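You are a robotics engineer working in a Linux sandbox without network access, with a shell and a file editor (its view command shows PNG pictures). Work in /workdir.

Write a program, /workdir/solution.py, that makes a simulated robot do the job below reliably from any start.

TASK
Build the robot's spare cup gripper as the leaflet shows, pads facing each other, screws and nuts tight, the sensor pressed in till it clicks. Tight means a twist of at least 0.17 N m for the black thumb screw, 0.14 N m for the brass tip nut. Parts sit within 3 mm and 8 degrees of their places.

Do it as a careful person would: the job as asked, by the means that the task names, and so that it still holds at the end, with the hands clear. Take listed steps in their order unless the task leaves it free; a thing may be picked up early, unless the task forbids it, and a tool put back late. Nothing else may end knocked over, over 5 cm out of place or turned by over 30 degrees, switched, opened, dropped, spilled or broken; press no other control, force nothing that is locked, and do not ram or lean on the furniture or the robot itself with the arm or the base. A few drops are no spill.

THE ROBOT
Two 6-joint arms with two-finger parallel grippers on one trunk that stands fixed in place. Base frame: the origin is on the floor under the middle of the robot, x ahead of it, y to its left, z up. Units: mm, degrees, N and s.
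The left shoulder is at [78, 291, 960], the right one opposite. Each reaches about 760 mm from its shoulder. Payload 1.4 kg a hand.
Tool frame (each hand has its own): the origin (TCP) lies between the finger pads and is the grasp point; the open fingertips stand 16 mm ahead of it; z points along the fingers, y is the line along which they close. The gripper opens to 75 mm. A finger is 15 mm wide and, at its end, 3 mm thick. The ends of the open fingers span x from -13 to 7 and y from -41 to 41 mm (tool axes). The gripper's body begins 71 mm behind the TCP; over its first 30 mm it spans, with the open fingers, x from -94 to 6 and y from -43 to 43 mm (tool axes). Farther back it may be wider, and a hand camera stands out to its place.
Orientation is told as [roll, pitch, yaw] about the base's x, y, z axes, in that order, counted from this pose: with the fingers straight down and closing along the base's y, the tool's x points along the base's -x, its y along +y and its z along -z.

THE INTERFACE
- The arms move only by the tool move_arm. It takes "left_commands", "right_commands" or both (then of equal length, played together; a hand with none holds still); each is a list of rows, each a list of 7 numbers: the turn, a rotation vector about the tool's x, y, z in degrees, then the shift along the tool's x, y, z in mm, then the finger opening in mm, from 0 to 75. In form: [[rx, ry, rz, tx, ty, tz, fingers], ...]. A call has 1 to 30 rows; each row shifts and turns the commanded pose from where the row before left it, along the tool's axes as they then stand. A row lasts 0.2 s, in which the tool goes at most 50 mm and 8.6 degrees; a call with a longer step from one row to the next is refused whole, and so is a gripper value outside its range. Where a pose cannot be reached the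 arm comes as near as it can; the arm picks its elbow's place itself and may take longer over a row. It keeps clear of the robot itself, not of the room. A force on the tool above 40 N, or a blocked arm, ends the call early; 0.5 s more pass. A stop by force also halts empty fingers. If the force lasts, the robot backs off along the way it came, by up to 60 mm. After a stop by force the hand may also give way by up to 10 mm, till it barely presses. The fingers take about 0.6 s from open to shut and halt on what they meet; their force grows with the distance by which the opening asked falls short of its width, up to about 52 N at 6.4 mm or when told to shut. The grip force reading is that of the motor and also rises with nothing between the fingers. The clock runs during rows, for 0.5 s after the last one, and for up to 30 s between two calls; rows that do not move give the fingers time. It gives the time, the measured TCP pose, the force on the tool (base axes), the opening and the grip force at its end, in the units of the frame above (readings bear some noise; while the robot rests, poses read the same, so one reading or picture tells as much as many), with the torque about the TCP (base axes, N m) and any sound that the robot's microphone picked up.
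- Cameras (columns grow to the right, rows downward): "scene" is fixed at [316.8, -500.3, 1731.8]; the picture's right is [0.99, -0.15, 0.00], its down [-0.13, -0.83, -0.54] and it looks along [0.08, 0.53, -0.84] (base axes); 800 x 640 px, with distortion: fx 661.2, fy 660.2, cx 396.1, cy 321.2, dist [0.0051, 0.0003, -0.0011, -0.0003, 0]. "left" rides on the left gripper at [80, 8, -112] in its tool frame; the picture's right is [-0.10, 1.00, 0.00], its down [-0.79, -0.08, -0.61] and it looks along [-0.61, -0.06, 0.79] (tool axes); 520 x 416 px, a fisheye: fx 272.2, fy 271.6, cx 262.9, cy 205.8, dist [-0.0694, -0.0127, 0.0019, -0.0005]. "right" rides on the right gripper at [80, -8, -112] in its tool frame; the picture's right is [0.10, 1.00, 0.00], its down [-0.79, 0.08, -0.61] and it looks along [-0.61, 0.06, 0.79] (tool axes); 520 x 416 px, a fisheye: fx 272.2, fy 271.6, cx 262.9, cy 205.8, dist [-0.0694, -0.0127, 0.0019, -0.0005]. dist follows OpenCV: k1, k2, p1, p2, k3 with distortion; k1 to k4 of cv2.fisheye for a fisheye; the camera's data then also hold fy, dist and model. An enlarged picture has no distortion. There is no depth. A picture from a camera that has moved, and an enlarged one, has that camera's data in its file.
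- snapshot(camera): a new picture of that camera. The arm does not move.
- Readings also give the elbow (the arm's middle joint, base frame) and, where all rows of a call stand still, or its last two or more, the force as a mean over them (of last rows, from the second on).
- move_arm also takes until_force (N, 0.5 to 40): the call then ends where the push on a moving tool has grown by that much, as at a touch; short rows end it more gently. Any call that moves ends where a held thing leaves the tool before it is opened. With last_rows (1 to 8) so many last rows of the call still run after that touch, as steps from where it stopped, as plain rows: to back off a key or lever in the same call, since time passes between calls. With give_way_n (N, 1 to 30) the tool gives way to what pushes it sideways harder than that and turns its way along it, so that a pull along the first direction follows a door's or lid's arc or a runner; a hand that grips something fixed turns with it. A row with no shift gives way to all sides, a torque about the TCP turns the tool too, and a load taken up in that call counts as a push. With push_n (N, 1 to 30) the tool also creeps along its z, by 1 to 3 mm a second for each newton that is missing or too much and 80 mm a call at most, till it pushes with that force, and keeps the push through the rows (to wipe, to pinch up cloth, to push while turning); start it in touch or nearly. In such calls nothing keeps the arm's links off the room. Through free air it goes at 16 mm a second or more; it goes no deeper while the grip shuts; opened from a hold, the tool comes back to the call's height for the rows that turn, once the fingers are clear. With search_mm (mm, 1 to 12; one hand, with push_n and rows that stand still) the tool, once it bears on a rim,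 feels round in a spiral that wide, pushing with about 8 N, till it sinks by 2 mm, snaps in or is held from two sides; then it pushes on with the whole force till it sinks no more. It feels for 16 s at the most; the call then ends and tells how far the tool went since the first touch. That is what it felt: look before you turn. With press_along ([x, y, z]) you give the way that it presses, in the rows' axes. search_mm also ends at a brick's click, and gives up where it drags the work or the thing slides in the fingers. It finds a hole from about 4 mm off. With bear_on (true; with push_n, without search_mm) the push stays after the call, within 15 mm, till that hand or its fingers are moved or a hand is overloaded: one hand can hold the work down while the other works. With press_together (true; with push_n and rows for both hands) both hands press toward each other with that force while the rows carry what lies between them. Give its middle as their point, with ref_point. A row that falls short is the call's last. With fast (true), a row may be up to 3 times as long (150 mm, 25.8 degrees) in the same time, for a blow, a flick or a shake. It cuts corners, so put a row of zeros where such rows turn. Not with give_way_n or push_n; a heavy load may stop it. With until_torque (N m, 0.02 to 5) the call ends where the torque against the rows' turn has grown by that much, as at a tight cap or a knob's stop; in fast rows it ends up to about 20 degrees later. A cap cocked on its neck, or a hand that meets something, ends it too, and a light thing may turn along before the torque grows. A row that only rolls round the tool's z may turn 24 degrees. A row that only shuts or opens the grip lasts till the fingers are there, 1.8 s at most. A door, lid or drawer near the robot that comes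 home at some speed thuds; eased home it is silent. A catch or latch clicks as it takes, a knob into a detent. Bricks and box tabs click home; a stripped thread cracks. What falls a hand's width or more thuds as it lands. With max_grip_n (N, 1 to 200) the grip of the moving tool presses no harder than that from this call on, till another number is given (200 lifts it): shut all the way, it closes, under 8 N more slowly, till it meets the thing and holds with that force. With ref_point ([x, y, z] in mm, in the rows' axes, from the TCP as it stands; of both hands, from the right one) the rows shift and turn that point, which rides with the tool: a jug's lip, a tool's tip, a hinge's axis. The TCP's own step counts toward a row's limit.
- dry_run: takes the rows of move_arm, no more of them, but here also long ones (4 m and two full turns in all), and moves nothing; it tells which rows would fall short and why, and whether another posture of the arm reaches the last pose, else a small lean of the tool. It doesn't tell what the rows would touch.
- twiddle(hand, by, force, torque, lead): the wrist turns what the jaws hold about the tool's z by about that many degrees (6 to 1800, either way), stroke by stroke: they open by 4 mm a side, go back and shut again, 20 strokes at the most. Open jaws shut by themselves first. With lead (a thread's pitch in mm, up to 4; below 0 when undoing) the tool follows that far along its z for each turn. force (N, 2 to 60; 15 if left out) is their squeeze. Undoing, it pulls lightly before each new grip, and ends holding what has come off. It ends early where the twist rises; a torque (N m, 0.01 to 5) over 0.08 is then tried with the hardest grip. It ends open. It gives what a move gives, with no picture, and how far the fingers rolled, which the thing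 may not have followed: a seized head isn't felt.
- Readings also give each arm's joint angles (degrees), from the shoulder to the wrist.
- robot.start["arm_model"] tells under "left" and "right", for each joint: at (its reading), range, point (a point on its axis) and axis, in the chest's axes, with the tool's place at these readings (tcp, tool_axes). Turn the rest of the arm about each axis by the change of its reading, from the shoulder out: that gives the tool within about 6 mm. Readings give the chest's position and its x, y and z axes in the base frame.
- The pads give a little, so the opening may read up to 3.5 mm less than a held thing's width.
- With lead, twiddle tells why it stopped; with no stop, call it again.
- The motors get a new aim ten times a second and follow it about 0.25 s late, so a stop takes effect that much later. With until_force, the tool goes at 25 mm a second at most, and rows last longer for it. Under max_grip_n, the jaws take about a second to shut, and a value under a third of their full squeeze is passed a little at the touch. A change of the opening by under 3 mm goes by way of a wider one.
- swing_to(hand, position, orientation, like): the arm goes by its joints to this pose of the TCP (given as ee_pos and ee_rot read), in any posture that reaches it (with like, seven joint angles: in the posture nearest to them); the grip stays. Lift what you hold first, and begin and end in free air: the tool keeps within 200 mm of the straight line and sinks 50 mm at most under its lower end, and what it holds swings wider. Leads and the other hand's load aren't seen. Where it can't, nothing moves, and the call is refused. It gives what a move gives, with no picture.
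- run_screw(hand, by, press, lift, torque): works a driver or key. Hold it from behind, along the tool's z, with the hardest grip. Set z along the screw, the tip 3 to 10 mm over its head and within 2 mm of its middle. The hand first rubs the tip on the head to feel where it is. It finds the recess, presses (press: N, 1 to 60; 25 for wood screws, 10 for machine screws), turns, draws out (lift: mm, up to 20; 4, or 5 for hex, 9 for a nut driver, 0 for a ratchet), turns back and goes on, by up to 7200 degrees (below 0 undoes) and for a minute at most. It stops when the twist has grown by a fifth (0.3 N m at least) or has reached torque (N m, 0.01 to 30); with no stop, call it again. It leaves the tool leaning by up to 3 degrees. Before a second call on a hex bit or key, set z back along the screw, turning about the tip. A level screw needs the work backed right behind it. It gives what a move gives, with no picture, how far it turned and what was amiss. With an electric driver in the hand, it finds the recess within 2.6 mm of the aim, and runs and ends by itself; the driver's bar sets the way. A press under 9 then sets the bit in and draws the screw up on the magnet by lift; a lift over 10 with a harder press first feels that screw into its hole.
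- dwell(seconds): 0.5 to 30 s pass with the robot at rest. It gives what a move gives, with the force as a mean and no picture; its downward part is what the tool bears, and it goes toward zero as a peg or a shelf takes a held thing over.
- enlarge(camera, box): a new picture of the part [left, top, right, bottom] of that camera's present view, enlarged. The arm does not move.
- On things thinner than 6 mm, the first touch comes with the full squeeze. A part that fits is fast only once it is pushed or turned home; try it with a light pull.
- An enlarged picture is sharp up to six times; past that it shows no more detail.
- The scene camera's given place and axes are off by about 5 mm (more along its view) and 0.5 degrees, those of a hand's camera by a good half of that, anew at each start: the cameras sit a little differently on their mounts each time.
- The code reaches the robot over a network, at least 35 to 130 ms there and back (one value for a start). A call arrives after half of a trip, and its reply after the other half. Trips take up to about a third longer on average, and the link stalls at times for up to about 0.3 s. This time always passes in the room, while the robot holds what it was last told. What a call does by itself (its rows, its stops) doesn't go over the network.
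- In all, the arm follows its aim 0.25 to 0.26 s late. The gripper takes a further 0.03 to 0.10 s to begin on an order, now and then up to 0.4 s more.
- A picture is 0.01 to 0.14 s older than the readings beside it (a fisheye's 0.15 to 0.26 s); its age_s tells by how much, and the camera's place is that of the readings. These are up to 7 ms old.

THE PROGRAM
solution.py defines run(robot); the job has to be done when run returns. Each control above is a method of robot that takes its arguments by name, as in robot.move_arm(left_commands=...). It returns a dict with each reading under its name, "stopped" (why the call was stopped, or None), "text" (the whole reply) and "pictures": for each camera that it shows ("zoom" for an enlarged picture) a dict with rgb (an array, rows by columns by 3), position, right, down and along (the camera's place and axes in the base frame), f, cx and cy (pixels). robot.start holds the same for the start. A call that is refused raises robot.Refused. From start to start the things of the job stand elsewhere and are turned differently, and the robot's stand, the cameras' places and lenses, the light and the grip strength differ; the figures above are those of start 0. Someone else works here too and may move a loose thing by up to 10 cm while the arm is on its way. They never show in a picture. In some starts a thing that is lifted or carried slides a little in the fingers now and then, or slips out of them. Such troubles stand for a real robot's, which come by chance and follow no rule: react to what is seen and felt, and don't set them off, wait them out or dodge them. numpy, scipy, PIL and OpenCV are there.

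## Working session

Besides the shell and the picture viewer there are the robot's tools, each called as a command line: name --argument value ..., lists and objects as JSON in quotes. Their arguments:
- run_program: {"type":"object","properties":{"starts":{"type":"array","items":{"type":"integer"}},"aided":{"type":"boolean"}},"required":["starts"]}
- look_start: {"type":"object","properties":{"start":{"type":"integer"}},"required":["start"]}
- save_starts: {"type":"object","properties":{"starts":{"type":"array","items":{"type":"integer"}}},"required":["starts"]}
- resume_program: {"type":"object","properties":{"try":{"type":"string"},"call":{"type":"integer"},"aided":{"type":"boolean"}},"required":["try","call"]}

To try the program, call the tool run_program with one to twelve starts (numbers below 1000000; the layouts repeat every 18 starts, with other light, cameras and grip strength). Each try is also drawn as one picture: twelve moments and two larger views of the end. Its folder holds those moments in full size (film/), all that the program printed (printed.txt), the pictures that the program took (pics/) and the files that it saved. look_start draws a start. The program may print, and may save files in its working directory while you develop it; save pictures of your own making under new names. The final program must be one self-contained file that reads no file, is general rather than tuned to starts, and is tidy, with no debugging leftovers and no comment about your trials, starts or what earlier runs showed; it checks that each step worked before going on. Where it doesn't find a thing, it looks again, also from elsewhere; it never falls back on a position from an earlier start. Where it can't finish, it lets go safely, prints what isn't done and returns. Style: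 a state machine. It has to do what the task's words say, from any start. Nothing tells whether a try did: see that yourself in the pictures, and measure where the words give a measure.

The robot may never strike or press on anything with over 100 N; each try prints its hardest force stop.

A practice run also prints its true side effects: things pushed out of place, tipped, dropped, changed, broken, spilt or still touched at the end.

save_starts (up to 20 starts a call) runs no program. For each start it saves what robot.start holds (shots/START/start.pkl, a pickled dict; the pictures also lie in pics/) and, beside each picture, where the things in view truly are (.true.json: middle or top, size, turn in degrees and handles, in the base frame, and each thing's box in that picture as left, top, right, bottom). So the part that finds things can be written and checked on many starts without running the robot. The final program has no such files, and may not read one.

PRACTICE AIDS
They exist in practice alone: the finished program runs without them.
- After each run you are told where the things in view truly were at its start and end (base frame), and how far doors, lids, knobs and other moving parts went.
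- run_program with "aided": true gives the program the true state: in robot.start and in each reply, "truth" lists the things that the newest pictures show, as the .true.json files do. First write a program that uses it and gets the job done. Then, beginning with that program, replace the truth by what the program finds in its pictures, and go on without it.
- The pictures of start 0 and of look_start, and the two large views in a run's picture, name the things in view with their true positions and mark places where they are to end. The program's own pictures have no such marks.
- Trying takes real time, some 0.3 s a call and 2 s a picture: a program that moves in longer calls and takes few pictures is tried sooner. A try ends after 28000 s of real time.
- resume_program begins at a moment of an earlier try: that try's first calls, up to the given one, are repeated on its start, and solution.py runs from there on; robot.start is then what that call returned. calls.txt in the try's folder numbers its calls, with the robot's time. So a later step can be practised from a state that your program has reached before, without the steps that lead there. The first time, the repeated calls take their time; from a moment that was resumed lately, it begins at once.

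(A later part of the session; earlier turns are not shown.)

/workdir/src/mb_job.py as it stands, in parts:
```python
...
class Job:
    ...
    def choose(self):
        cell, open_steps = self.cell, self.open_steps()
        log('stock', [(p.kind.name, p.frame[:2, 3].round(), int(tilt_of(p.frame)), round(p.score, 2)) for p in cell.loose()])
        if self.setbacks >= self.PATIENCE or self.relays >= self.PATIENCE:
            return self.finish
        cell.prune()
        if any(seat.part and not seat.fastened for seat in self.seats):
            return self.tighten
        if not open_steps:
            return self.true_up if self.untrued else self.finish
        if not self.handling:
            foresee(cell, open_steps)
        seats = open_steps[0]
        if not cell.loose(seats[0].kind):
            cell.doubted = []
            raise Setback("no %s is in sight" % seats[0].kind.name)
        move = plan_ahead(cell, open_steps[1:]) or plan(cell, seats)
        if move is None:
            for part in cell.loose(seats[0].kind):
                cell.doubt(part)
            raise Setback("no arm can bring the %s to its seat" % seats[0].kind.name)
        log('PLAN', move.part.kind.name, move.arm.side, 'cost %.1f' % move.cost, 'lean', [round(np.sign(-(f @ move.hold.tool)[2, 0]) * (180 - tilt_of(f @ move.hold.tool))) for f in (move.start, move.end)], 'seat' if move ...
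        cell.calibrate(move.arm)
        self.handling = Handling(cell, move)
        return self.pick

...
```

run_program --starts '[180,181,182,183,184,185,186,187,188,189,190,191]' --aided true

```text
start 180: the program ran to its end; ended at 1385 s after 949 calls; force stops 0; side effects: none; picture: runs/040_start180/film.png
truly, at the start (base frame, mm): brass pinion middle [582.0, 383.0, 745.0], turned 159.0 degrees; blue cover middle [380.0, 412.0, 755.0], turned -108.0 degrees; jaw rack middle [506.0, 322.0, 786.0], turned -5.0 degrees; steel dowel middle [345.0, -47.0, 759.0], turned -90.0 degrees; white finger middle [602.0, -27.0, 768.0], turned -149.0 degrees; orange pad middle [590.0, -313.0, 762.0], turned 102.0 degrees; grey tip plate middle [343.0, 100.0, 744.0], turned -174.0 degrees; jaw rack middle [589.0, 526.0, 786.0], turned 101.0 degrees; steel dowel middle [344.0, -97.0, 759.0], turned -90.0 degrees; white finger middle [579.0, -192.0, 768.0], turned -102.0 degrees; orange pad middle [515.0, -313.0, 762.0], turned 151.0 degrees; grey tip plate middle [387.0, 27.0, 744.0], turned -143.0 degrees; cup sensor middle [587.0, 118.0, 750.0], turned -161.0 degrees; black thumb screw middle [589.0, 227.0, 758.0], turned 81.0 degrees; brass tip nut middle [573.0, -100.0, 747.0], turned -66.0 degrees; black thumb screw middle [472.0, -29.0, 758.0], turned 167.0 degrees
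truly, at the end (base frame, mm): blue cover middle [481.0, 151.0, 813.0], turned 90.0 degrees; jaw rack middle [475.0, 127.0, 846.0], turned -89.0 degrees; steel dowel middle [463.0, 64.0, 813.0], turned -88.0 degrees; white finger middle [481.0, 96.0, 846.0], turned -89.0 degrees; orange pad middle [590.0, -313.0, 762.0], turned 102.0 degrees; grey tip plate middle [343.0, 100.0, 744.0], turned -174.0 degrees; jaw rack middle [485.0, 172.0, 846.0], turned 90.0 degrees; steel dowel middle [497.0, 236.0, 813.0], turned 162.0 degrees; white finger middle [644.0, -145.0, 754.0], turned -12.0 degrees; orange pad middle [515.0, -313.0, 762.0], turned 151.0 degrees; grey tip plate middle [387.0, 27.0, 744.0], turned -143.0 degrees; cup sensor middle [481.0, 151.0, 820.0], turned -69.0 degrees; black thumb screw middle [480.0, 48.0, 820.0], turned 73.0 degrees; brass tip nut middle [573.0, -100.0, 747.0], turned -66.0 degrees; black thumb screw middle [480.0, 252.0, 820.0], turned 160.0 degrees; brass tip nut middle [507.0, -230.0, 747.0], turned 119.0 degrees
seated 10 real 2292 cpu 183

start 181: the program ran to its end; ended at 1021 s after 557 calls; force stops 0; side effects: gripper rack1 on the floor; picture: runs/040_start181/film.png
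truly, at the start (base frame, mm): brass pinion middle [460.0, 443.0, 745.0], turned 81.0 degrees; blue cover middle [345.0, 411.0, 755.0], turned -93.0 degrees; jaw rack middle [593.0, 238.0, 786.0], turned -165.0 degrees; steel dowel middle [334.0, 27.0, 759.0], turned -90.0 degrees; white finger middle [453.0, 350.0, 768.0], turned 175.0 degrees; orange pad middle [505.0, -134.0, 762.0], turned 155.0 degrees; grey tip plate middle [505.0, 470.0, 744.0], turned -117.0 degrees; jaw rack middle [356.0, 181.0, 786.0], turned -178.0 degrees; steel dowel middle [334.0, -23.0, 759.0], turned -90.0 degrees; white finger middle [558.0, -218.0, 768.0], turned 82.0 degrees; orange pad middle [419.0, -228.0, 762.0], turned 96.0 degrees; grey tip plate middle [558.0, -45.0, 744.0], turned 155.0 degrees; cup sensor middle [462.0, -280.0, 750.0], turned -56.0 degrees; black thumb screw middle [491.0, -75.0, 758.0], turned -46.0 degrees; brass tip nut middle [470.0, 28.0, 747.0], turned 33.0 degrees; black thumb screw middle [355.0, 133.0, 758.0], turned -96.0 degrees
truly, at the end (base frame, mm): brass pinion middle [480.0, 200.0, 805.0], turned 0.0 degrees; blue cover middle [345.0, 411.0, 755.0], turned -93.0 degrees; jaw rack middle [484.0, 222.0, 846.0], turned 90.0 degrees; steel dowel middle [334.0, 27.0, 759.0], turned -90.0 degrees; white finger middle [453.0, 350.0, 768.0], turned 175.0 degrees; orange pad middle [505.0, -134.0, 762.0], turned 155.0 degrees; grey tip plate middle [505.0, 470.0, 744.0], turned -117.0 degrees; jaw rack middle [288.0, 335.0, 46.0], turned 111.0 degrees; steel dowel middle [334.0, -23.0, 759.0], turned -90.0 degrees; white finger middle [558.0, -218.0, 768.0], turned 82.0 degrees; orange pad middle [419.0, -228.0, 762.0], turned 96.0 degrees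; grey tip plate middle [558.0, -45.0, 744.0], turned 155.0 degrees; cup sensor middle [462.0, -280.0, 750.0], turned -56.0 degrees; black thumb screw middle [491.0, -75.0, 758.0], turned -46.0 degrees; brass tip nut middle [470.0, 28.0, 747.0], turned 33.0 degrees; black thumb screw middle [355.0, 133.0, 758.0], turned -96.0 degrees
seated 2 real 1356 cpu 129

start 182: the program ran to its end; ended at 1898 s after 1329 calls; force stops 2, the hardest at 40 N; side effects: none; picture: runs/040_start182/film.png
truly, at the start (base frame, mm): brass pinion middle [458.0, 36.0, 745.0], turned -81.0 degrees; blue cover middle [347.0, 199.0, 755.0], turned -93.0 degrees; jaw rack middle [450.0, 146.0, 786.0], turned -19.0 degrees; steel dowel middle [379.0, -346.0, 759.0], turned -89.0 degrees; white finger middle [538.0, -400.0, 768.0], turned 123.0 degrees; orange pad middle [590.0, -277.0, 762.0], turned -109.0 degrees; grey tip plate middle [562.0, 101.0, 744.0], turned 94.0 degrees; jaw rack middle [653.0, 196.0, 786.0], turned 165.0 degrees; steel dowel middle [380.0, -396.0, 759.0], turned -89.0 degrees; white finger middle [391.0, -224.0, 768.0], turned 179.0 degrees; orange pad middle [617.0, -217.0, 762.0], turned -60.0 degrees; grey tip plate middle [382.0, 38.0, 744.0], turned 142.0 degrees; cup sensor middle [530.0, -305.0, 750.0], turned 153.0 degrees; black thumb screw middle [517.0, -415.0, 758.0], turned -157.0 degrees; brass tip nut middle [525.0, -464.0, 747.0], turned 2.0 degrees; black thumb screw middle [571.0, -96.0, 758.0], turned 166.0 degrees
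truly, at the end (base frame, mm): brass pinion middle [480.0, -100.0, 805.0], turned -90.0 degrees; blue cover middle [480.0, -99.0, 813.0], turned -90.0 degrees; jaw rack middle [485.0, -79.0, 846.0], turned 89.0 degrees; steel dowel middle [497.0, -14.0, 813.0], turned 56.0 degrees; white finger middle [480.0, -48.0, 846.0], turned 89.0 degrees; orange pad middle [480.0, -143.0, 850.0], turned -90.0 degrees; grey tip plate middle [480.0, -49.0, 878.0], turned 89.0 degrees; jaw rack middle [475.0, -125.0, 846.0], turned -90.0 degrees; steel dowel middle [463.0, -186.0, 813.0], turned -146.0 degrees; white finger middle [480.0, -157.0, 846.0], turned -90.0 degrees; orange pad middle [481.0, -62.0, 850.0], turned 89.0 degrees; grey tip plate middle [480.0, -156.0, 878.0], turned -90.0 degrees; cup sensor middle [480.0, -99.0, 820.0], turned -161.0 degrees; black thumb screw middle [480.0, 2.0, 820.0], turned 144.0 degrees; brass tip nut middle [480.0, -161.0, 890.0], turned 22.0 degrees; black thumb screw middle [480.0, -202.0, 820.0], turned 81.0 degrees
seated 17 real 3164 cpu 192

start 183: the program ran to its end; ended at 1893 s after 1257 calls; force stops 0; side effects: none; picture: runs/040_start183/film.png
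truly, at the start (base frame, mm): brass pinion middle [587.0, -91.0, 745.0], turned -14.0 degrees; blue cover middle [681.0, 322.0, 755.0], turned -143.0 degrees; jaw rack middle [732.0, 49.0, 786.0], turned 117.0 degrees; steel dowel middle [305.0, -37.0, 759.0], turned -132.0 degrees; white finger middle [671.0, 158.0, 768.0], turned 168.0 degrees; orange pad middle [350.0, 39.0, 762.0], turned 167.0 degrees; grey tip plate middle [406.0, 23.0, 744.0], turned -180.0 degrees; jaw rack middle [575.0, 194.0, 786.0], turned 148.0 degrees; steel dowel middle [271.0, -74.0, 759.0], turned -132.0 degrees; white finger middle [421.0, -236.0, 768.0], turned -67.0 degrees; orange pad middle [436.0, -103.0, 762.0], turned -38.0 degrees; grey tip plate middle [537.0, -122.0, 744.0], turned -13.0 degrees; cup sensor middle [402.0, -153.0, 750.0], turned -36.0 degrees; black thumb screw middle [495.0, 125.0, 758.0], turned -146.0 degrees; brass tip nut middle [433.0, -315.0, 747.0], turned -44.0 degrees; black thumb screw middle [466.0, -145.0, 758.0], turned 87.0 degrees
truly, at the end (base frame, mm): blue cover middle [551.0, 14.0, 813.0], turned 45.0 degrees; jaw rack middle [533.0, 2.0, 846.0], turned -136.0 degrees; steel dowel middle [479.0, -35.0, 813.0], turned -45.0 degrees; white finger middle [513.0, -23.0, 846.0], turned -136.0 degrees; orange pad middle [524.0, -13.0, 850.0], turned -136.0 degrees; grey tip plate middle [514.0, -22.0, 878.0], turned -136.0 degrees; jaw rack middle [570.0, 26.0, 846.0], turned 46.0 degrees; white finger middle [588.0, 53.0, 846.0], turned 46.0 degrees; orange pad middle [579.0, 42.0, 850.0], turned 46.0 degrees; grey tip plate middle [587.0, 51.0, 879.0], turned 46.0 degrees; cup sensor middle [551.0, 14.0, 820.0], turned -33.0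 degrees; black thumb screw middle [624.0, 87.0, 820.0], turned 175.0 degrees; brass tip nut middle [511.0, -26.0, 890.0], turned -34.0 degrees; black thumb screw middle [479.0, -58.0, 820.0], turned 72.0 degrees; brass tip nut middle [543.0, -295.0, 747.0], turned 81.0 degrees; leaflet middle [785.0, -156.0, 873.0], turned -129.0 degrees
seated 16 real 3180 cpu 210

start 184: the program ran to its end; ended at 1947 s after 1217 calls; force stops 0; side effects: none; picture: runs/040_start184/film.png
truly, at the start (base frame, mm): brass pinion middle [591.0, 427.0, 745.0], turned 164.0 degrees; blue cover middle [457.0, 537.0, 755.0], turned -99.0 degrees; jaw rack middle [593.0, 512.0, 786.0], turned -103.0 degrees; steel dowel middle [380.0, 3.0, 759.0], turned -90.0 degrees; white finger middle [357.0, 289.0, 768.0], turned -136.0 degrees; orange pad middle [396.0, -288.0, 762.0], turned 46.0 degrees; grey tip plate middle [449.0, 344.0, 744.0], turned 113.0 degrees; jaw rack middle [559.0, 321.0, 786.0], turned -42.0 degrees; steel dowel middle [380.0, -47.0, 759.0], turned -90.0 degrees; white finger middle [337.0, 152.0, 768.0], turned 38.0 degrees; orange pad middle [595.0, 53.0, 762.0], turned -14.0 degrees; grey tip plate middle [574.0, -33.0, 744.0], turned -64.0 degrees; cup sensor middle [559.0, -171.0, 750.0], turned -90.0 degrees; black thumb screw middle [400.0, 128.0, 758.0], turned 144.0 degrees; brass tip nut middle [557.0, -303.0, 747.0], turned -154.0 degrees; black thumb screw middle [670.0, -134.0, 758.0], turned -169.0 degrees
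truly, at the end (base frame, mm): blue cover middle [480.0, 200.0, 813.0], turned 90.0 degrees; jaw rack middle [485.0, 223.0, 846.0], turned 90.0 degrees; steel dowel middle [463.0, 114.0, 813.0], turned -90.0 degrees; white finger middle [480.0, 147.0, 846.0], turned -91.0 degrees; orange pad middle [480.0, 241.0, 850.0], turned 90.0 degrees; grey tip plate middle [481.0, 254.0, 878.0], turned 90.0 degrees; jaw rack middle [475.0, 179.0, 846.0], turned -91.0 degrees; white finger middle [481.0, 255.0, 846.0], turned 90.0 degrees; orange pad middle [480.0, 161.0, 850.0], turned -91.0 degrees; grey tip plate middle [480.0, 148.0, 878.0], turned -91.0 degrees; cup sensor middle [480.0, 200.0, 820.0], turned -158.0 degrees; black thumb screw middle [480.0, 302.0, 820.0], turned 176.0 degrees; brass tip nut middle [480.0, 143.0, 890.0], turned -147.0 degrees; black thumb screw middle [480.0, 98.0, 820.0], turned -160.0 degrees; brass tip nut middle [480.0, 259.0, 890.0], turned -149.0 degrees; leaflet middle [755.0, 222.0, 873.0], turned -88.0 degrees
seated 17 real 3080 cpu 188

start 185: the program ran to its end; ended at 1362 s after 1025 calls; force stops 0; side effects: gripper screw1 on the floor; picture: runs/040_start185/film.png
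truly, at the start (base frame, mm): brass pinion middle [450.0, 341.0, 745.0], turned 179.0 degrees; blue cover middle [365.0, 403.0, 755.0], turned -91.0 degrees; jaw rack middle [619.0, 160.0, 786.0], turned -174.0 degrees; steel dowel middle [360.0, -90.0, 759.0], turned -90.0 degrees; white finger middle [455.0, -352.0, 768.0], turned 17.0 degrees; orange pad middle [323.0, -397.0, 762.0], turned 121.0 degrees; grey tip plate middle [329.0, 17.0, 744.0], turned -131.0 degrees; jaw rack middle [573.0, 280.0, 786.0], turned 97.0 degrees; steel dowel middle [360.0, -140.0, 759.0], turned -90.0 degrees; white finger middle [611.0, -230.0, 768.0], turned -18.0 degrees; orange pad middle [569.0, -76.0, 762.0], turned 166.0 degrees; grey tip plate middle [431.0, -30.0, 744.0], turned 145.0 degrees; cup sensor middle [560.0, -199.0, 750.0], turned -134.0 degrees; black thumb screw middle [490.0, -156.0, 758.0], turned -19.0 degrees; brass tip nut middle [642.0, -285.0, 747.0], turned 64.0 degrees; black thumb screw middle [356.0, 110.0, 758.0], turned 85.0 degrees
truly, at the end (base frame, mm): brass pinion middle [480.0, 100.0, 805.0], turned -180.0 degrees; blue cover middle [481.0, 101.0, 813.0], turned 90.0 degrees; jaw rack middle [475.0, 79.0, 846.0], turned -90.0 degrees; white finger middle [455.0, -352.0, 768.0], turned 17.0 degrees; orange pad middle [323.0, -397.0, 762.0], turned 121.0 degrees; grey tip plate middle [329.0, 17.0, 744.0], turned -131.0 degrees; jaw rack middle [485.0, 122.0, 846.0], turned 90.0 degrees; steel dowel middle [463.0, 15.0, 813.0], turned 146.0 degrees; white finger middle [611.0, -230.0, 768.0], turned -18.0 degrees; orange pad middle [569.0, -76.0, 762.0], turned 166.0 degrees; grey tip plate middle [431.0, -30.0, 744.0], turned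 145.0 degrees; cup sensor middle [560.0, -199.0, 750.0], turned -134.0 degrees; black thumb screw middle [480.0, -2.0, 820.0], turned -21.0 degrees; brass tip nut middle [642.0, -285.0, 747.0], turned 64.0 degrees; black thumb screw middle [-499.0, 1003.0, 12.0], turned 0.0 degrees; brass tip nut middle [378.0, -383.0, 747.0], turned -72.0 degrees
seated 7 real 2352 cpu 206

start 186: the program ran to its end; ended at 1693 s after 1270 calls; force stops 0; side effects: none; picture: runs/040_start186/film.png
truly, at the start (base frame, mm): brass pinion middle [381.0, 57.0, 745.0], turned 77.0 degrees; blue cover middle [432.0, 418.0, 755.0], turned -68.0 degrees; jaw rack middle [477.0, 235.0, 786.0], turned 14.0 degrees; steel dowel middle [365.0, -83.0, 759.0], turned -88.0 degrees; white finger middle [563.0, -290.0, 768.0], turned -176.0 degrees; orange pad middle [582.0, -15.0, 762.0], turned -3.0 degrees; grey tip plate middle [598.0, 213.0, 744.0], turned -19.0 degrees; jaw rack middle [318.0, 279.0, 786.0], turned 93.0 degrees; steel dowel middle [367.0, -133.0, 759.0], turned -88.0 degrees; white finger middle [608.0, -205.0, 768.0], turned -45.0 degrees; orange pad middle [353.0, -367.0, 762.0], turned 33.0 degrees; grey tip plate middle [351.0, 11.0, 744.0], turned 50.0 degrees; cup sensor middle [301.0, -131.0, 750.0], turned -98.0 degrees; black thumb screw middle [604.0, 89.0, 758.0], turned -67.0 degrees; brass tip nut middle [501.0, -40.0, 747.0], turned -147.0 degrees; black thumb screw middle [326.0, 145.0, 758.0], turned 19.0 degrees
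truly, at the end (base frame, mm): brass pinion middle [480.0, 100.0, 805.0], turned 180.0 degrees; blue cover middle [480.0, 101.0, 813.0], turned -90.0 degrees; jaw rack middle [475.0, 79.0, 846.0], turned -90.0 degrees; white finger middle [481.0, 156.0, 846.0], turned 91.0 degrees; orange pad middle [625.0, -56.0, 751.0], turned 37.0 degrees; grey tip plate middle [598.0, 213.0, 744.0], turned -19.0 degrees; jaw rack middle [485.0, 124.0, 846.0], turned 90.0 degrees; steel dowel middle [463.0, 14.0, 813.0], turned -89.0 degrees; white finger middle [480.0, 47.0, 846.0], turned -90.0 degrees; orange pad middle [481.0, 141.0, 850.0], turned 91.0 degrees; grey tip plate middle [351.0, 11.0, 744.0], turned 50.0 degrees; cup sensor middle [480.0, 101.0, 820.0], turned -35.0 degrees; black thumb screw middle [480.0, -2.0, 820.0], turned -105.0 degrees; brass tip nut middle [501.0, -40.0, 747.0], turned -147.0 degrees; black thumb screw middle [480.0, 202.0, 820.0], turned 64.0 degrees; brass tip nut middle [491.0, -99.0, 747.0], turned -102.0 degrees
seated 12 real 2827 cpu 237

start 187: the program ran to its end; ended at 661 s after 494 calls; force stops 0; side effects: none; picture: runs/040_start187/film.png
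truly, at the start (base frame, mm): brass pinion middle [479.0, 339.0, 745.0], turned -66.0 degrees; blue cover middle [353.0, 314.0, 755.0], turned -84.0 degrees; jaw rack middle [489.0, 198.0, 786.0], turned 82.0 degrees; steel dowel middle [342.0, -182.0, 759.0], turned -93.0 degrees; white finger middle [578.0, -24.0, 768.0], turned -80.0 degrees; orange pad middle [392.0, -500.0, 762.0], turned 104.0 degrees; grey tip plate middle [353.0, 148.0, 744.0], turned -169.0 degrees; jaw rack middle [374.0, 77.0, 786.0], turned 33.0 degrees; steel dowel middle [340.0, -232.0, 759.0], turned -93.0 degrees; white finger middle [589.0, -198.0, 768.0], turned 91.0 degrees; orange pad middle [471.0, -173.0, 762.0], turned -167.0 degrees; grey tip plate middle [517.0, -133.0, 744.0], turned 159.0 degrees; cup sensor middle [472.0, -320.0, 750.0], turned -126.0 degrees; black thumb screw middle [536.0, -274.0, 758.0], turned -19.0 degrees; brass tip nut middle [599.0, -328.0, 747.0], turned 2.0 degrees; black thumb screw middle [598.0, -140.0, 758.0], turned -173.0 degrees
truly, at the end (base frame, mm): brass pinion middle [480.0, 0.0, 805.0], turned -90.0 degrees; blue cover middle [483.0, 1.0, 829.0], turned -89.0 degrees; jaw rack middle [485.0, 20.0, 846.0], turned 90.0 degrees; white finger middle [578.0, -24.0, 768.0], turned -80.0 degrees; orange pad middle [392.0, -500.0, 762.0], turned 104.0 degrees; grey tip plate middle [353.0, 148.0, 744.0], turned -169.0 degrees; jaw rack middle [475.0, -23.0, 846.0], turned -89.0 degrees; steel dowel middle [463.0, -86.0, 813.0], turned -176.0 degrees; white finger middle [589.0, -198.0, 768.0], turned 91.0 degrees; orange pad middle [471.0, -173.0, 762.0], turned -167.0 degrees; grey tip plate middle [517.0, -133.0, 744.0], turned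 159.0 degrees; cup sensor middle [472.0, -320.0, 750.0], turned -126.0 degrees; black thumb screw middle [536.0, -274.0, 758.0], turned -19.0 degrees; brass tip nut middle [599.0, -328.0, 747.0], turned 2.0 degrees; black thumb screw middle [598.0, -140.0, 758.0], turned -173.0 degrees; brass tip nut middle [522.0, -488.0, 747.0], turned 93.0 degrees
seated 5 real 1112 cpu 114

start 188: the program ran to its end; ended at 1974 s after 1405 calls; force stops 0; side effects: none; picture: runs/040_start188/film.png
truly, at the start (base frame, mm): brass pinion middle [334.0, 235.0, 745.0], turned 113.0 degrees; blue cover middle [362.0, 454.0, 755.0], turned -102.0 degrees; jaw rack middle [473.0, 391.0, 786.0], turned -57.0 degrees; steel dowel middle [360.0, 10.0, 759.0], turned -90.0 degrees; white finger middle [353.0, 190.0, 768.0], turned 12.0 degrees; orange pad middle [338.0, 127.0, 762.0], turned 129.0 degrees; grey tip plate middle [400.0, 281.0, 744.0], turned 63.0 degrees; jaw rack middle [556.0, 528.0, 786.0], turned 77.0 degrees; steel dowel middle [360.0, -40.0, 759.0], turned -90.0 degrees; white finger middle [572.0, 179.0, 768.0], turned -45.0 degrees; orange pad middle [556.0, -133.0, 762.0], turned -34.0 degrees; grey tip plate middle [574.0, 41.0, 744.0], turned -60.0 degrees; cup sensor middle [301.0, -91.0, 750.0], turned -112.0 degrees; black thumb screw middle [592.0, 109.0, 758.0], turned 79.0 degrees; brass tip nut middle [483.0, -4.0, 747.0], turned 153.0 degrees; black thumb screw middle [568.0, -75.0, 758.0], turned 143.0 degrees
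truly, at the end (base frame, mm): brass pinion middle [480.0, 200.0, 805.0], turned -1.0 degrees; blue cover middle [480.0, 201.0, 813.0], turned 90.0 degrees; jaw rack middle [485.0, 222.0, 846.0], turned 90.0 degrees; steel dowel middle [497.0, 286.0, 813.0], turned 34.0 degrees; white finger middle [480.0, 254.0, 846.0], turned 90.0 degrees; orange pad middle [50.0, 197.0, 62.0], turned -22.0 degrees; grey tip plate middle [401.0, 284.0, 744.0], turned 54.0 degrees; jaw rack middle [475.0, 177.0, 846.0], turned -90.0 degrees; steel dowel middle [463.0, 114.0, 813.0], turned -123.0 degrees; white finger middle [480.0, 145.0, 846.0], turned -90.0 degrees; orange pad middle [464.0, 9.0, 757.0], turned -116.0 degrees; grey tip plate middle [574.0, 41.0, 744.0], turned -60.0 degrees; cup sensor middle [480.0, 201.0, 820.0], turned -74.0 degrees; black thumb screw middle [480.0, 302.0, 820.0], turned 74.0 degrees; brass tip nut middle [484.0, -4.0, 747.0], turned 152.0 degrees; black thumb screw middle [480.0, 98.0, 820.0], turned 114.0 degrees
seated 11 real 3075 cpu 212

start 189: the program ran to its end; ended at 555 s after 435 calls; force stops 0; side effects: none; picture: runs/040_start189/film.png
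truly, at the start (base frame, mm): brass pinion middle [422.0, 52.0, 745.0], turned 18.0 degrees; blue cover middle [434.0, 460.0, 755.0], turned -93.0 degrees; jaw rack middle [600.0, 372.0, 786.0], turned -132.0 degrees; steel dowel middle [436.0, -69.0, 759.0], turned -89.0 degrees; white finger middle [692.0, -129.0, 768.0], turned -100.0 degrees; orange pad middle [400.0, 168.0, 762.0], turned 91.0 degrees; grey tip plate middle [418.0, 263.0, 744.0], turned -135.0 degrees; jaw rack middle [637.0, 508.0, 786.0], turned 157.0 degrees; steel dowel middle [436.0, -119.0, 759.0], turned -89.0 degrees; white finger middle [607.0, -182.0, 768.0], turned 168.0 degrees; orange pad middle [568.0, -179.0, 747.0], turned -103.0 degrees; grey tip plate middle [615.0, -50.0, 744.0], turned 100.0 degrees; cup sensor middle [468.0, 12.0, 750.0], turned -179.0 degrees; black thumb screw middle [677.0, -314.0, 758.0], turned -157.0 degrees; brass tip nut middle [487.0, -337.0, 747.0], turned 151.0 degrees; black thumb screw middle [400.0, -247.0, 758.0], turned 84.0 degrees
truly, at the end (base frame, mm): brass pinion middle [517.0, 150.0, 810.0], turned 89.0 degrees; blue cover middle [434.0, 460.0, 755.0], turned -93.0 degrees; jaw rack middle [600.0, 372.0, 786.0], turned -132.0 degrees; steel dowel middle [436.0, -69.0, 759.0], turned -89.0 degrees; white finger middle [692.0, -129.0, 768.0], turned -100.0 degrees; orange pad middle [400.0, 168.0, 762.0], turned 91.0 degrees; grey tip plate middle [418.0, 263.0, 744.0], turned -135.0 degrees; jaw rack middle [637.0, 508.0, 786.0], turned 157.0 degrees; steel dowel middle [436.0, -119.0, 759.0], turned -89.0 degrees; white finger middle [607.0, -182.0, 768.0], turned 168.0 degrees; orange pad middle [568.0, -179.0, 747.0],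 turned -103.0 degrees; grey tip plate middle [615.0, -50.0, 744.0], turned 100.0 degrees; cup sensor middle [468.0, 12.0, 750.0], turned -179.0 degrees; black thumb screw middle [677.0, -314.0, 758.0], turned -157.0 degrees; brass tip nut middle [487.0, -337.0, 747.0], turned 151.0 degrees; black thumb screw middle [400.0, -247.0, 758.0], turned 84.0 degrees
seated 0 real 1030 cpu 123

start 190: the program ran to its end; ended at 1926 s after 1327 calls; force stops 0; side effects: none; picture: runs/040_start190/film.png
truly, at the start (base frame, mm): brass pinion middle [480.0, 108.0, 745.0], turned 166.0 degrees; blue cover middle [375.0, 10.0, 755.0], turned -93.0 degrees; jaw rack middle [501.0, -15.0, 786.0], turned -99.0 degrees; steel dowel middle [343.0, -381.0, 759.0], turned -81.0 degrees; white finger middle [352.0, -301.0, 768.0], turned -29.0 degrees; orange pad middle [517.0, -682.0, 762.0], turned 24.0 degrees; grey tip plate middle [365.0, -245.0, 744.0], turned -92.0 degrees; jaw rack middle [642.0, 168.0, 786.0], turned -98.0 degrees; steel dowel middle [351.0, -430.0, 759.0], turned -81.0 degrees; white finger middle [411.0, -707.0, 768.0], turned -1.0 degrees; orange pad middle [605.0, -537.0, 762.0], turned -118.0 degrees; grey tip plate middle [586.0, -149.0, 744.0], turned 178.0 degrees; cup sensor middle [590.0, -251.0, 750.0], turned 69.0 degrees; black thumb screw middle [328.0, -180.0, 758.0], turned 103.0 degrees; brass tip nut middle [530.0, -545.0, 747.0], turned -9.0 degrees; black thumb screw middle [515.0, -427.0, 758.0], turned -95.0 degrees
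truly, at the end (base frame, mm): blue cover middle [480.0, -200.0, 813.0], turned 90.0 degrees; jaw rack middle [476.0, -222.0, 846.0], turned -90.0 degrees; steel dowel middle [497.0, -114.0, 813.0], turned 28.0 degrees; white finger middle [481.0, -254.0, 846.0], turned -91.0 degrees; orange pad middle [481.0, -240.0, 850.0], turned -90.0 degrees; grey tip plate middle [365.0, -245.0, 744.0], turned -92.0 degrees; jaw rack middle [485.0, -177.0, 846.0], turned 90.0 degrees; steel dowel middle [463.0, -286.0, 813.0], turned -127.0 degrees; white finger middle [480.0, -145.0, 846.0], turned 93.0 degrees; orange pad middle [402.0, -34.0, 755.0], turned -75.0 degrees; grey tip plate middle [586.0, -149.0, 744.0], turned 178.0 degrees; cup sensor middle [480.0, -200.0, 820.0], turned 92.0 degrees; black thumb screw middle [480.0, -98.0, 820.0], turned -111.0 degrees; brass tip nut middle [530.0, -545.0, 747.0], turned -9.0 degrees; black thumb screw middle [480.0, -302.0, 820.0], turned -73.0 degrees; brass tip nut middle [398.0, -660.0, 747.0], turned -41.0 degrees
seated 12 real 3020 cpu 237

start 191: the program ran to its end; ended at 1760 s after 1099 calls; force stops 0; side effects: none; picture: runs/040_start191/film.png
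truly, at the start (base frame, mm): brass pinion middle [601.0, 164.0, 745.0], turned -2.0 degrees; blue cover middle [354.0, 245.0, 755.0], turned -89.0 degrees; jaw rack middle [514.0, 238.0, 786.0], turned -108.0 degrees; steel dowel middle [360.0, -190.0, 759.0], turned -90.0 degrees; white finger middle [593.0, -49.0, 768.0], turned 127.0 degrees; orange pad middle [491.0, -362.0, 762.0], turned -40.0 degrees; grey tip plate middle [440.0, 164.0, 744.0], turned -108.0 degrees; jaw rack middle [484.0, 429.0, 786.0], turned -124.0 degrees; steel dowel middle [360.0, -240.0, 759.0], turned -90.0 degrees; white finger middle [566.0, -263.0, 768.0], turned -7.0 degrees; orange pad middle [565.0, -134.0, 762.0], turned 142.0 degrees; grey tip plate middle [370.0, -72.0, 744.0], turned -48.0 degrees; cup sensor middle [580.0, -371.0, 750.0], turned 45.0 degrees; black thumb screw middle [507.0, -145.0, 758.0], turned 30.0 degrees; brass tip nut middle [529.0, -206.0, 747.0], turned -103.0 degrees; black thumb screw middle [319.0, -219.0, 758.0], turned -51.0 degrees
truly, at the end (base frame, mm): brass pinion middle [480.0, 0.0, 805.0], turned 0.0 degrees; blue cover middle [480.0, 0.0, 813.0], turned -90.0 degrees; jaw rack middle [475.0, -22.0, 846.0], turned -90.0 degrees; steel dowel middle [463.0, -86.0, 813.0], turned 168.0 degrees; white finger middle [480.0, 54.0, 846.0], turned 89.0 degrees; orange pad middle [480.0, 39.0, 850.0], turned 89.0 degrees; grey tip plate middle [480.0, 53.0, 878.0], turned 89.0 degrees; jaw rack middle [485.0, 22.0, 846.0], turned 89.0 degrees; steel dowel middle [497.0, 86.0, 813.0], turned -90.0 degrees; white finger middle [480.0, -54.0, 846.0], turned -90.0 degrees; orange pad middle [480.0, -39.0, 850.0], turned -90.0 degrees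; grey tip plate middle [480.0, -53.0, 878.0], turned -90.0 degrees; cup sensor middle [480.0, 0.0, 820.0], turned 110.0 degrees; black thumb screw middle [480.0, 102.0, 820.0], turned 99.0 degrees; brass tip nut middle [480.0, 58.0, 890.0], turned -112.0 degrees; black thumb screw middle [480.0, -102.0, 820.0], turned -37.0 degrees
seated 17 real 2818 cpu 174
```

```bash
cd /workdir; python dev/summ.py 040 | sed 's/left arm was stopped on its way: held thing left tool/LEFT/g; s/right arm was stopped on its way: held thing left tool/LEFT/g; s/no arm can bring/noplan/g; s/ to its seat//g'
```

```text
== 180 L0 949@1383.2 | 35 pinion l20 (DROP pinion [ 0 -1 3]) !!70 pinion slipped out of jaws!! | 77 rack l25 | 107 rack l35 +1 | 148 dowel l10 <158 thud,> (DROP dowel [ 20 -3 114]) !!159 LEFT!! | 167 dowel l-10 | 207 dowel l20/-70 (DROP dowel [-139 21 121]) !!219 LEFT!! | 227 dowel l20/-70 +4 | 305 cover l20 | 352 screw l25 w22 | 455 screw l25 w30 | 604 sensor l35 | 636 *finger r25 | 676 finger l26 <689 thud> (DROP finger [-68 -1 113]) !!690 LEFT!! ?0.23[-1.9, 1.4, 6.9] !!697 finger is not in its seat!! | 702 finger r50 !!735 noplan finger!! !!795 no finger is in sight!! !!800 noplan finger!! !!881 no finger is in sight!! !!886 noplan finger!! !!944 no finger is in sight!! !!949 noplan finger!! NOT DONE: FINGER NOT IN PLACE, PAD NOT I
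== 181 L1 557@1021.1 | 54 pinion l10 | 102 rack l0 <115 thud> !!115 left arm was stopped on its way:  held thing left tool; comm!! | 177 rack l20 +1 !!236 no jaw rack is in sight!! !!298 no jaw rack is in sight!! !!342 no jaw rack is in sight!! !!406 no jaw rack is in sight!! !!450 no jaw rack is in sight!! !!513 no jaw rack is in sight!! !!557 no jaw rack is in sight!! NOT DONE: JAW RACK NOT IN PLACE, DOWEL N
== 182 L2 1329@1897.5 | 30 pinion l35 | 84 rack l30 | 114 *rack l30 | 136 rack r25 +1 | 200 dowel r0 | 233 dowel r-20 | 265 cover r30 (DROP cover [ 3 -1 99]) !!280 cover slipped out of jaws!! ?0.58[-0.8, 0.3, 17.0] RETAKE@288 +6 !!358 cover has swung in jaws!! | 372 cover r30 +6 | 480 screw r25 w21 | 597 *screw r40/-40 | 616 screw r10/-60 <673 force> <697 force> +8 w23 | 828 sensor r20 | 863 finger r25 c4 | 904 finger r20 | 938 pad r31 | 975 **pad r31 | 993 pad r20 | 1033 plate r20 | 1069 plate l35 | 1109 nut r20 (DROP nut [-367 -46 40]) !!1124 LEFT!! | 1130 nut r20 w13 | 1223 nut r25 ?0.56[2.7, -2.2, 2.3] w19 THE GRIPPER IS BUILT.
== 183 L3 1257@1892.7 | 39 pinion r35 | 89 rack l40 | 143 **rack l60 | 172 rack r30 +6 | 268 dowel r-10 | 301 dowel l45 | 333 *cover l40 | 356 cover r30 +5 | 457 screw r20 w17 | 555 screw l40 w48 | 715 sensor l35 | 754 finger r25 (DROP finger [-60 0 97]) !!767 LEFT!! ?0.17[5.2, 4.5, 63.6] !!774 finger is not in its seat!! | 781 *finger l40 | 801 finger r31 c8 | 855 *finger l40 | 878 *finger l40/-50 !!881 finger lies otherwise than was thought!! | 881 finger r-35/55 (DROP finger [-315 -16 52]) !!895 LEFT!! | 903 finger r-35/55 +2 | 967 pad r30 +1 c8 | 1033 pad r46 | 1066 plate r30 c5 | 1117 *plate r20 | 1136 plate l40 (DROP plate [ 55 -2 112]) !!1147 LEFT!! | 1154 nut r30 w22 NOT DONE: TIP NUT NOT IN PLACE
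== 184 L4 1217@1946.9 | 39 pinion l25 +1 | 97 rack l25 (DROP rack [-59 0 15]) +2 c4 | 211 rack l35 | 256 dowel l0 | 288 dowel l0 | 321 cover l10 | 364 screw l10 w21 | 479 screw r40 w30 | 634 *sensor r25 (DROP sensor [-210 -30 -57]) | 657 *sensor r42/-10 | 677 sensor r-36/55 | 711 finger l10 | 743 finger l20 | 777 *pad r25 | 796 pad l-1 | 832 **pad r45 | 852 pad l10 !!855 pad lies otherwise than was thought!! | 855 pad l11 (DROP pad [-39 0 115]) !!873 pad slipped out of jaws!! | 881 plate l-20 | 912 plate l30 c8 | 970 nut l10 (DROP nut [-128 133 39]) !!981 LEFT!! | 998 nut l10 ?0.56[2.1, -0.1, -0.1] w15 | 1102 *nut r20 | 1122 nut l20 w13 THE GRIPPER IS BUILT.
== 185 L5 1025@1361.8 | 35 pinion l10 | 82 rack l20 | 117 rack l35 | 149 dowel l1 | 183 dowel r-19 +2 | 263 cover l21 | 313 screw l0 (DROP screw [101 0 21]) !!323 LEFT!! <324 thud,> ?0.16[-0.1, -1.5, 7.2] !!331 thumb screw is not in its seat!! | 397 screw r25 w22 !!518 no thumb screw is in sight!! !!610 no thumb screw is in sight!! !!681 no thumb screw is in sight!! !!775 no thumb screw is in sight!! !!851 no thumb screw is in sight!! !!945 no thumb screw is in sight!! !!1025 no thumb screw is in sight!! NOT DONE: THUMB SCREW NOT IN PLACE, SENS
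== 186 L6 1270@1691.9 | 76 pinion l10 | 108 rack l-10 c4 | 147 rack l25 +5 | 251 dowel l-11 +2 | 298 dowel r31 | 344 cover l20 | 392 screw l0 w22 | 498 screw l30 w22 | 617 sensor l20 | 656 finger r40 | 689 *finger r21 | 709 finger l-21 | 748 *pad r21 | 766 pad l18 +2 | 819 pad l36 (DROP pad [-116 -103 45]) !!830 LEFT!! !!930 no pad is in sight!! !!980 noplan pad!! !!1075 no pad is in sight!! !!1124 noplan pad!! !!1220 no pad is in sight!! !!1270 noplan pad!! NOT DONE: PAD NOT IN PLACE, TIP PLATE NO
== 187 L7 494@661.1 | 37 pinion l25 | 84 rack l25 | 117 rack r25 | 170 dowel r0 | 211 dowel l35 | 252 cover l30 +3 !!328 cover has swung in jaws!! !!333 left arm was stopped on its way:  held thing left tool; comm!! | 340 cover l35 (DROP cover [ -1 -2 100]) !!356 cover slipped out of jaws!! ?0.44[-0.4, -1.5, 17.4] !!364 cover is not in its seat!! !!364 noplan cover!! !!418 no cover is in sight!! !!494 no cover is in sight!! NOT DONE: COVER NOT IN PLACE, THUMB SCRE
== 188 L8 1405@1973.5 | 85 pinion l10 | 114 rack l-1 | 158 rack l35 <172 out> !!172 left arm was stopped on its way: out of reach!! | 185 rack l35 (DROP rack [346 -52 97]) !!203 LEFT!! | 209 *rack l50 | 231 *rack l10 | 253 *rack l42/-60 | 278 rack l20 +6 c5 | 399 dowel l1 | 438 dowel l10 | 468 cover l0 +9 !!590 cover does not go in!! | 605 cover l10 !!635 cover slipped out of jaws!! ?0.73[1.0, 1.0, 9.3] RETAKE@643 | 667 screw l25 w21 | 783 screw r35 +1 w30 | 962 sensor l10 | 996 finger l10 <1007 thud> (DROP finger [ 46 11 118]) !!1008 LEFT!! ?0.22[2.1, -0.3, 8.4] !!1015 finger is not in its seat!! | 1020 finger l20 | 1057 *finger l40/-50 | 1083 finger l10 c7 | 1134 pad l-10 <1148 thud,> !!1148 left arm was stopped on its way:  held thing left tool; comm!! | 1223 *pad r25 | 1300 pad l-12 <1314 thud> (DROP pad [-113 75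 116]) !!1315 LEFT!! NOT DONE: PAD NOT IN PLACE, PAD NOT IN P
== 189 L9 435@554.4 | 35 pinion l20 !!56 pinion is not where it was seen!! | 65 pinion l20 (DROP pinion [-2 0 15]) !!77 LEFT!! ?0.25[0.1, 0.1, -1.3] !!84 pinion is not in its seat!! !!175 no pinion is in sight!! !!268 no pinion is in sight!! !!342 no pinion is in sight!! !!435 no pinion is in sight!! NOT DONE: PINION NOT IN PLACE, JAW RACK 
== 190 L10 1327@1925.9 | 81 pinion r30 | 110 rack r20 | 142 *rack l40 | 180 rack r20 +1 | 223 dowel r0 | 257 dowel r10 | 284 cover r0 | 329 screw r0 !!332 thumb screw is not where it was seen!! | 365 screw r0 w21 | 483 screw r30/-60 (DROP screw [ 73 51 134]) !!494 LEFT!! | 530 *screw l40/-40 | 549 screw l-30/40 w25 | 663 sensor r20 | 696 finger r10 | 724 finger r25 | 760 **pad r35 <774 force> | 778 pad r-10 <788 thud> (DROP pad [ 50 104 170]) !!789 LEFT!! | 823 **pad r35 | 846 pad r-10 +6 c8 ?0.59[-0.0, 1.4, 4.6] RETAKE@972 +11 !!1060 pad does not go in!! <1071 force> | 1075 pad r-10 +1 c5 !!1139 noplan pad!! !!1191 no pad is in sight!! !!1223 noplan pad!! !!1273 no pad is in sight!! !!1306 noplan pad!! NOT DONE: PAD NOT IN PLACE, TIP PLATE NO
== 191 L11 1099@1760.0 | 79 pinion l30 | 110 rack l25 | 139 rack l35 +2 | 186 dowel r0 | 238 dowel l40 | 274 cover l30 | 318 screw r20 w21 | 429 screw r40 !!431 thumb screw is not where it was seen!! | 457 screw r-27/45 w19 | 560 sensor r25 | 591 finger r25 | 624 **finger r40 | 643 finger l21 | 675 pad r40 | 704 **pad r25 | 725 pad r30 | 758 plate r25 | 791 *plate l0 | 810 plate l25 | 845 nut r25 <860 thud> (DROP nut [-133 -31 107]) !!861 LEFT!! | 877 nut r25 w18 | 975 nut r40 w18 (1.4) (0.3) (-0.7) THE GRIPPER IS BUILT.
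```

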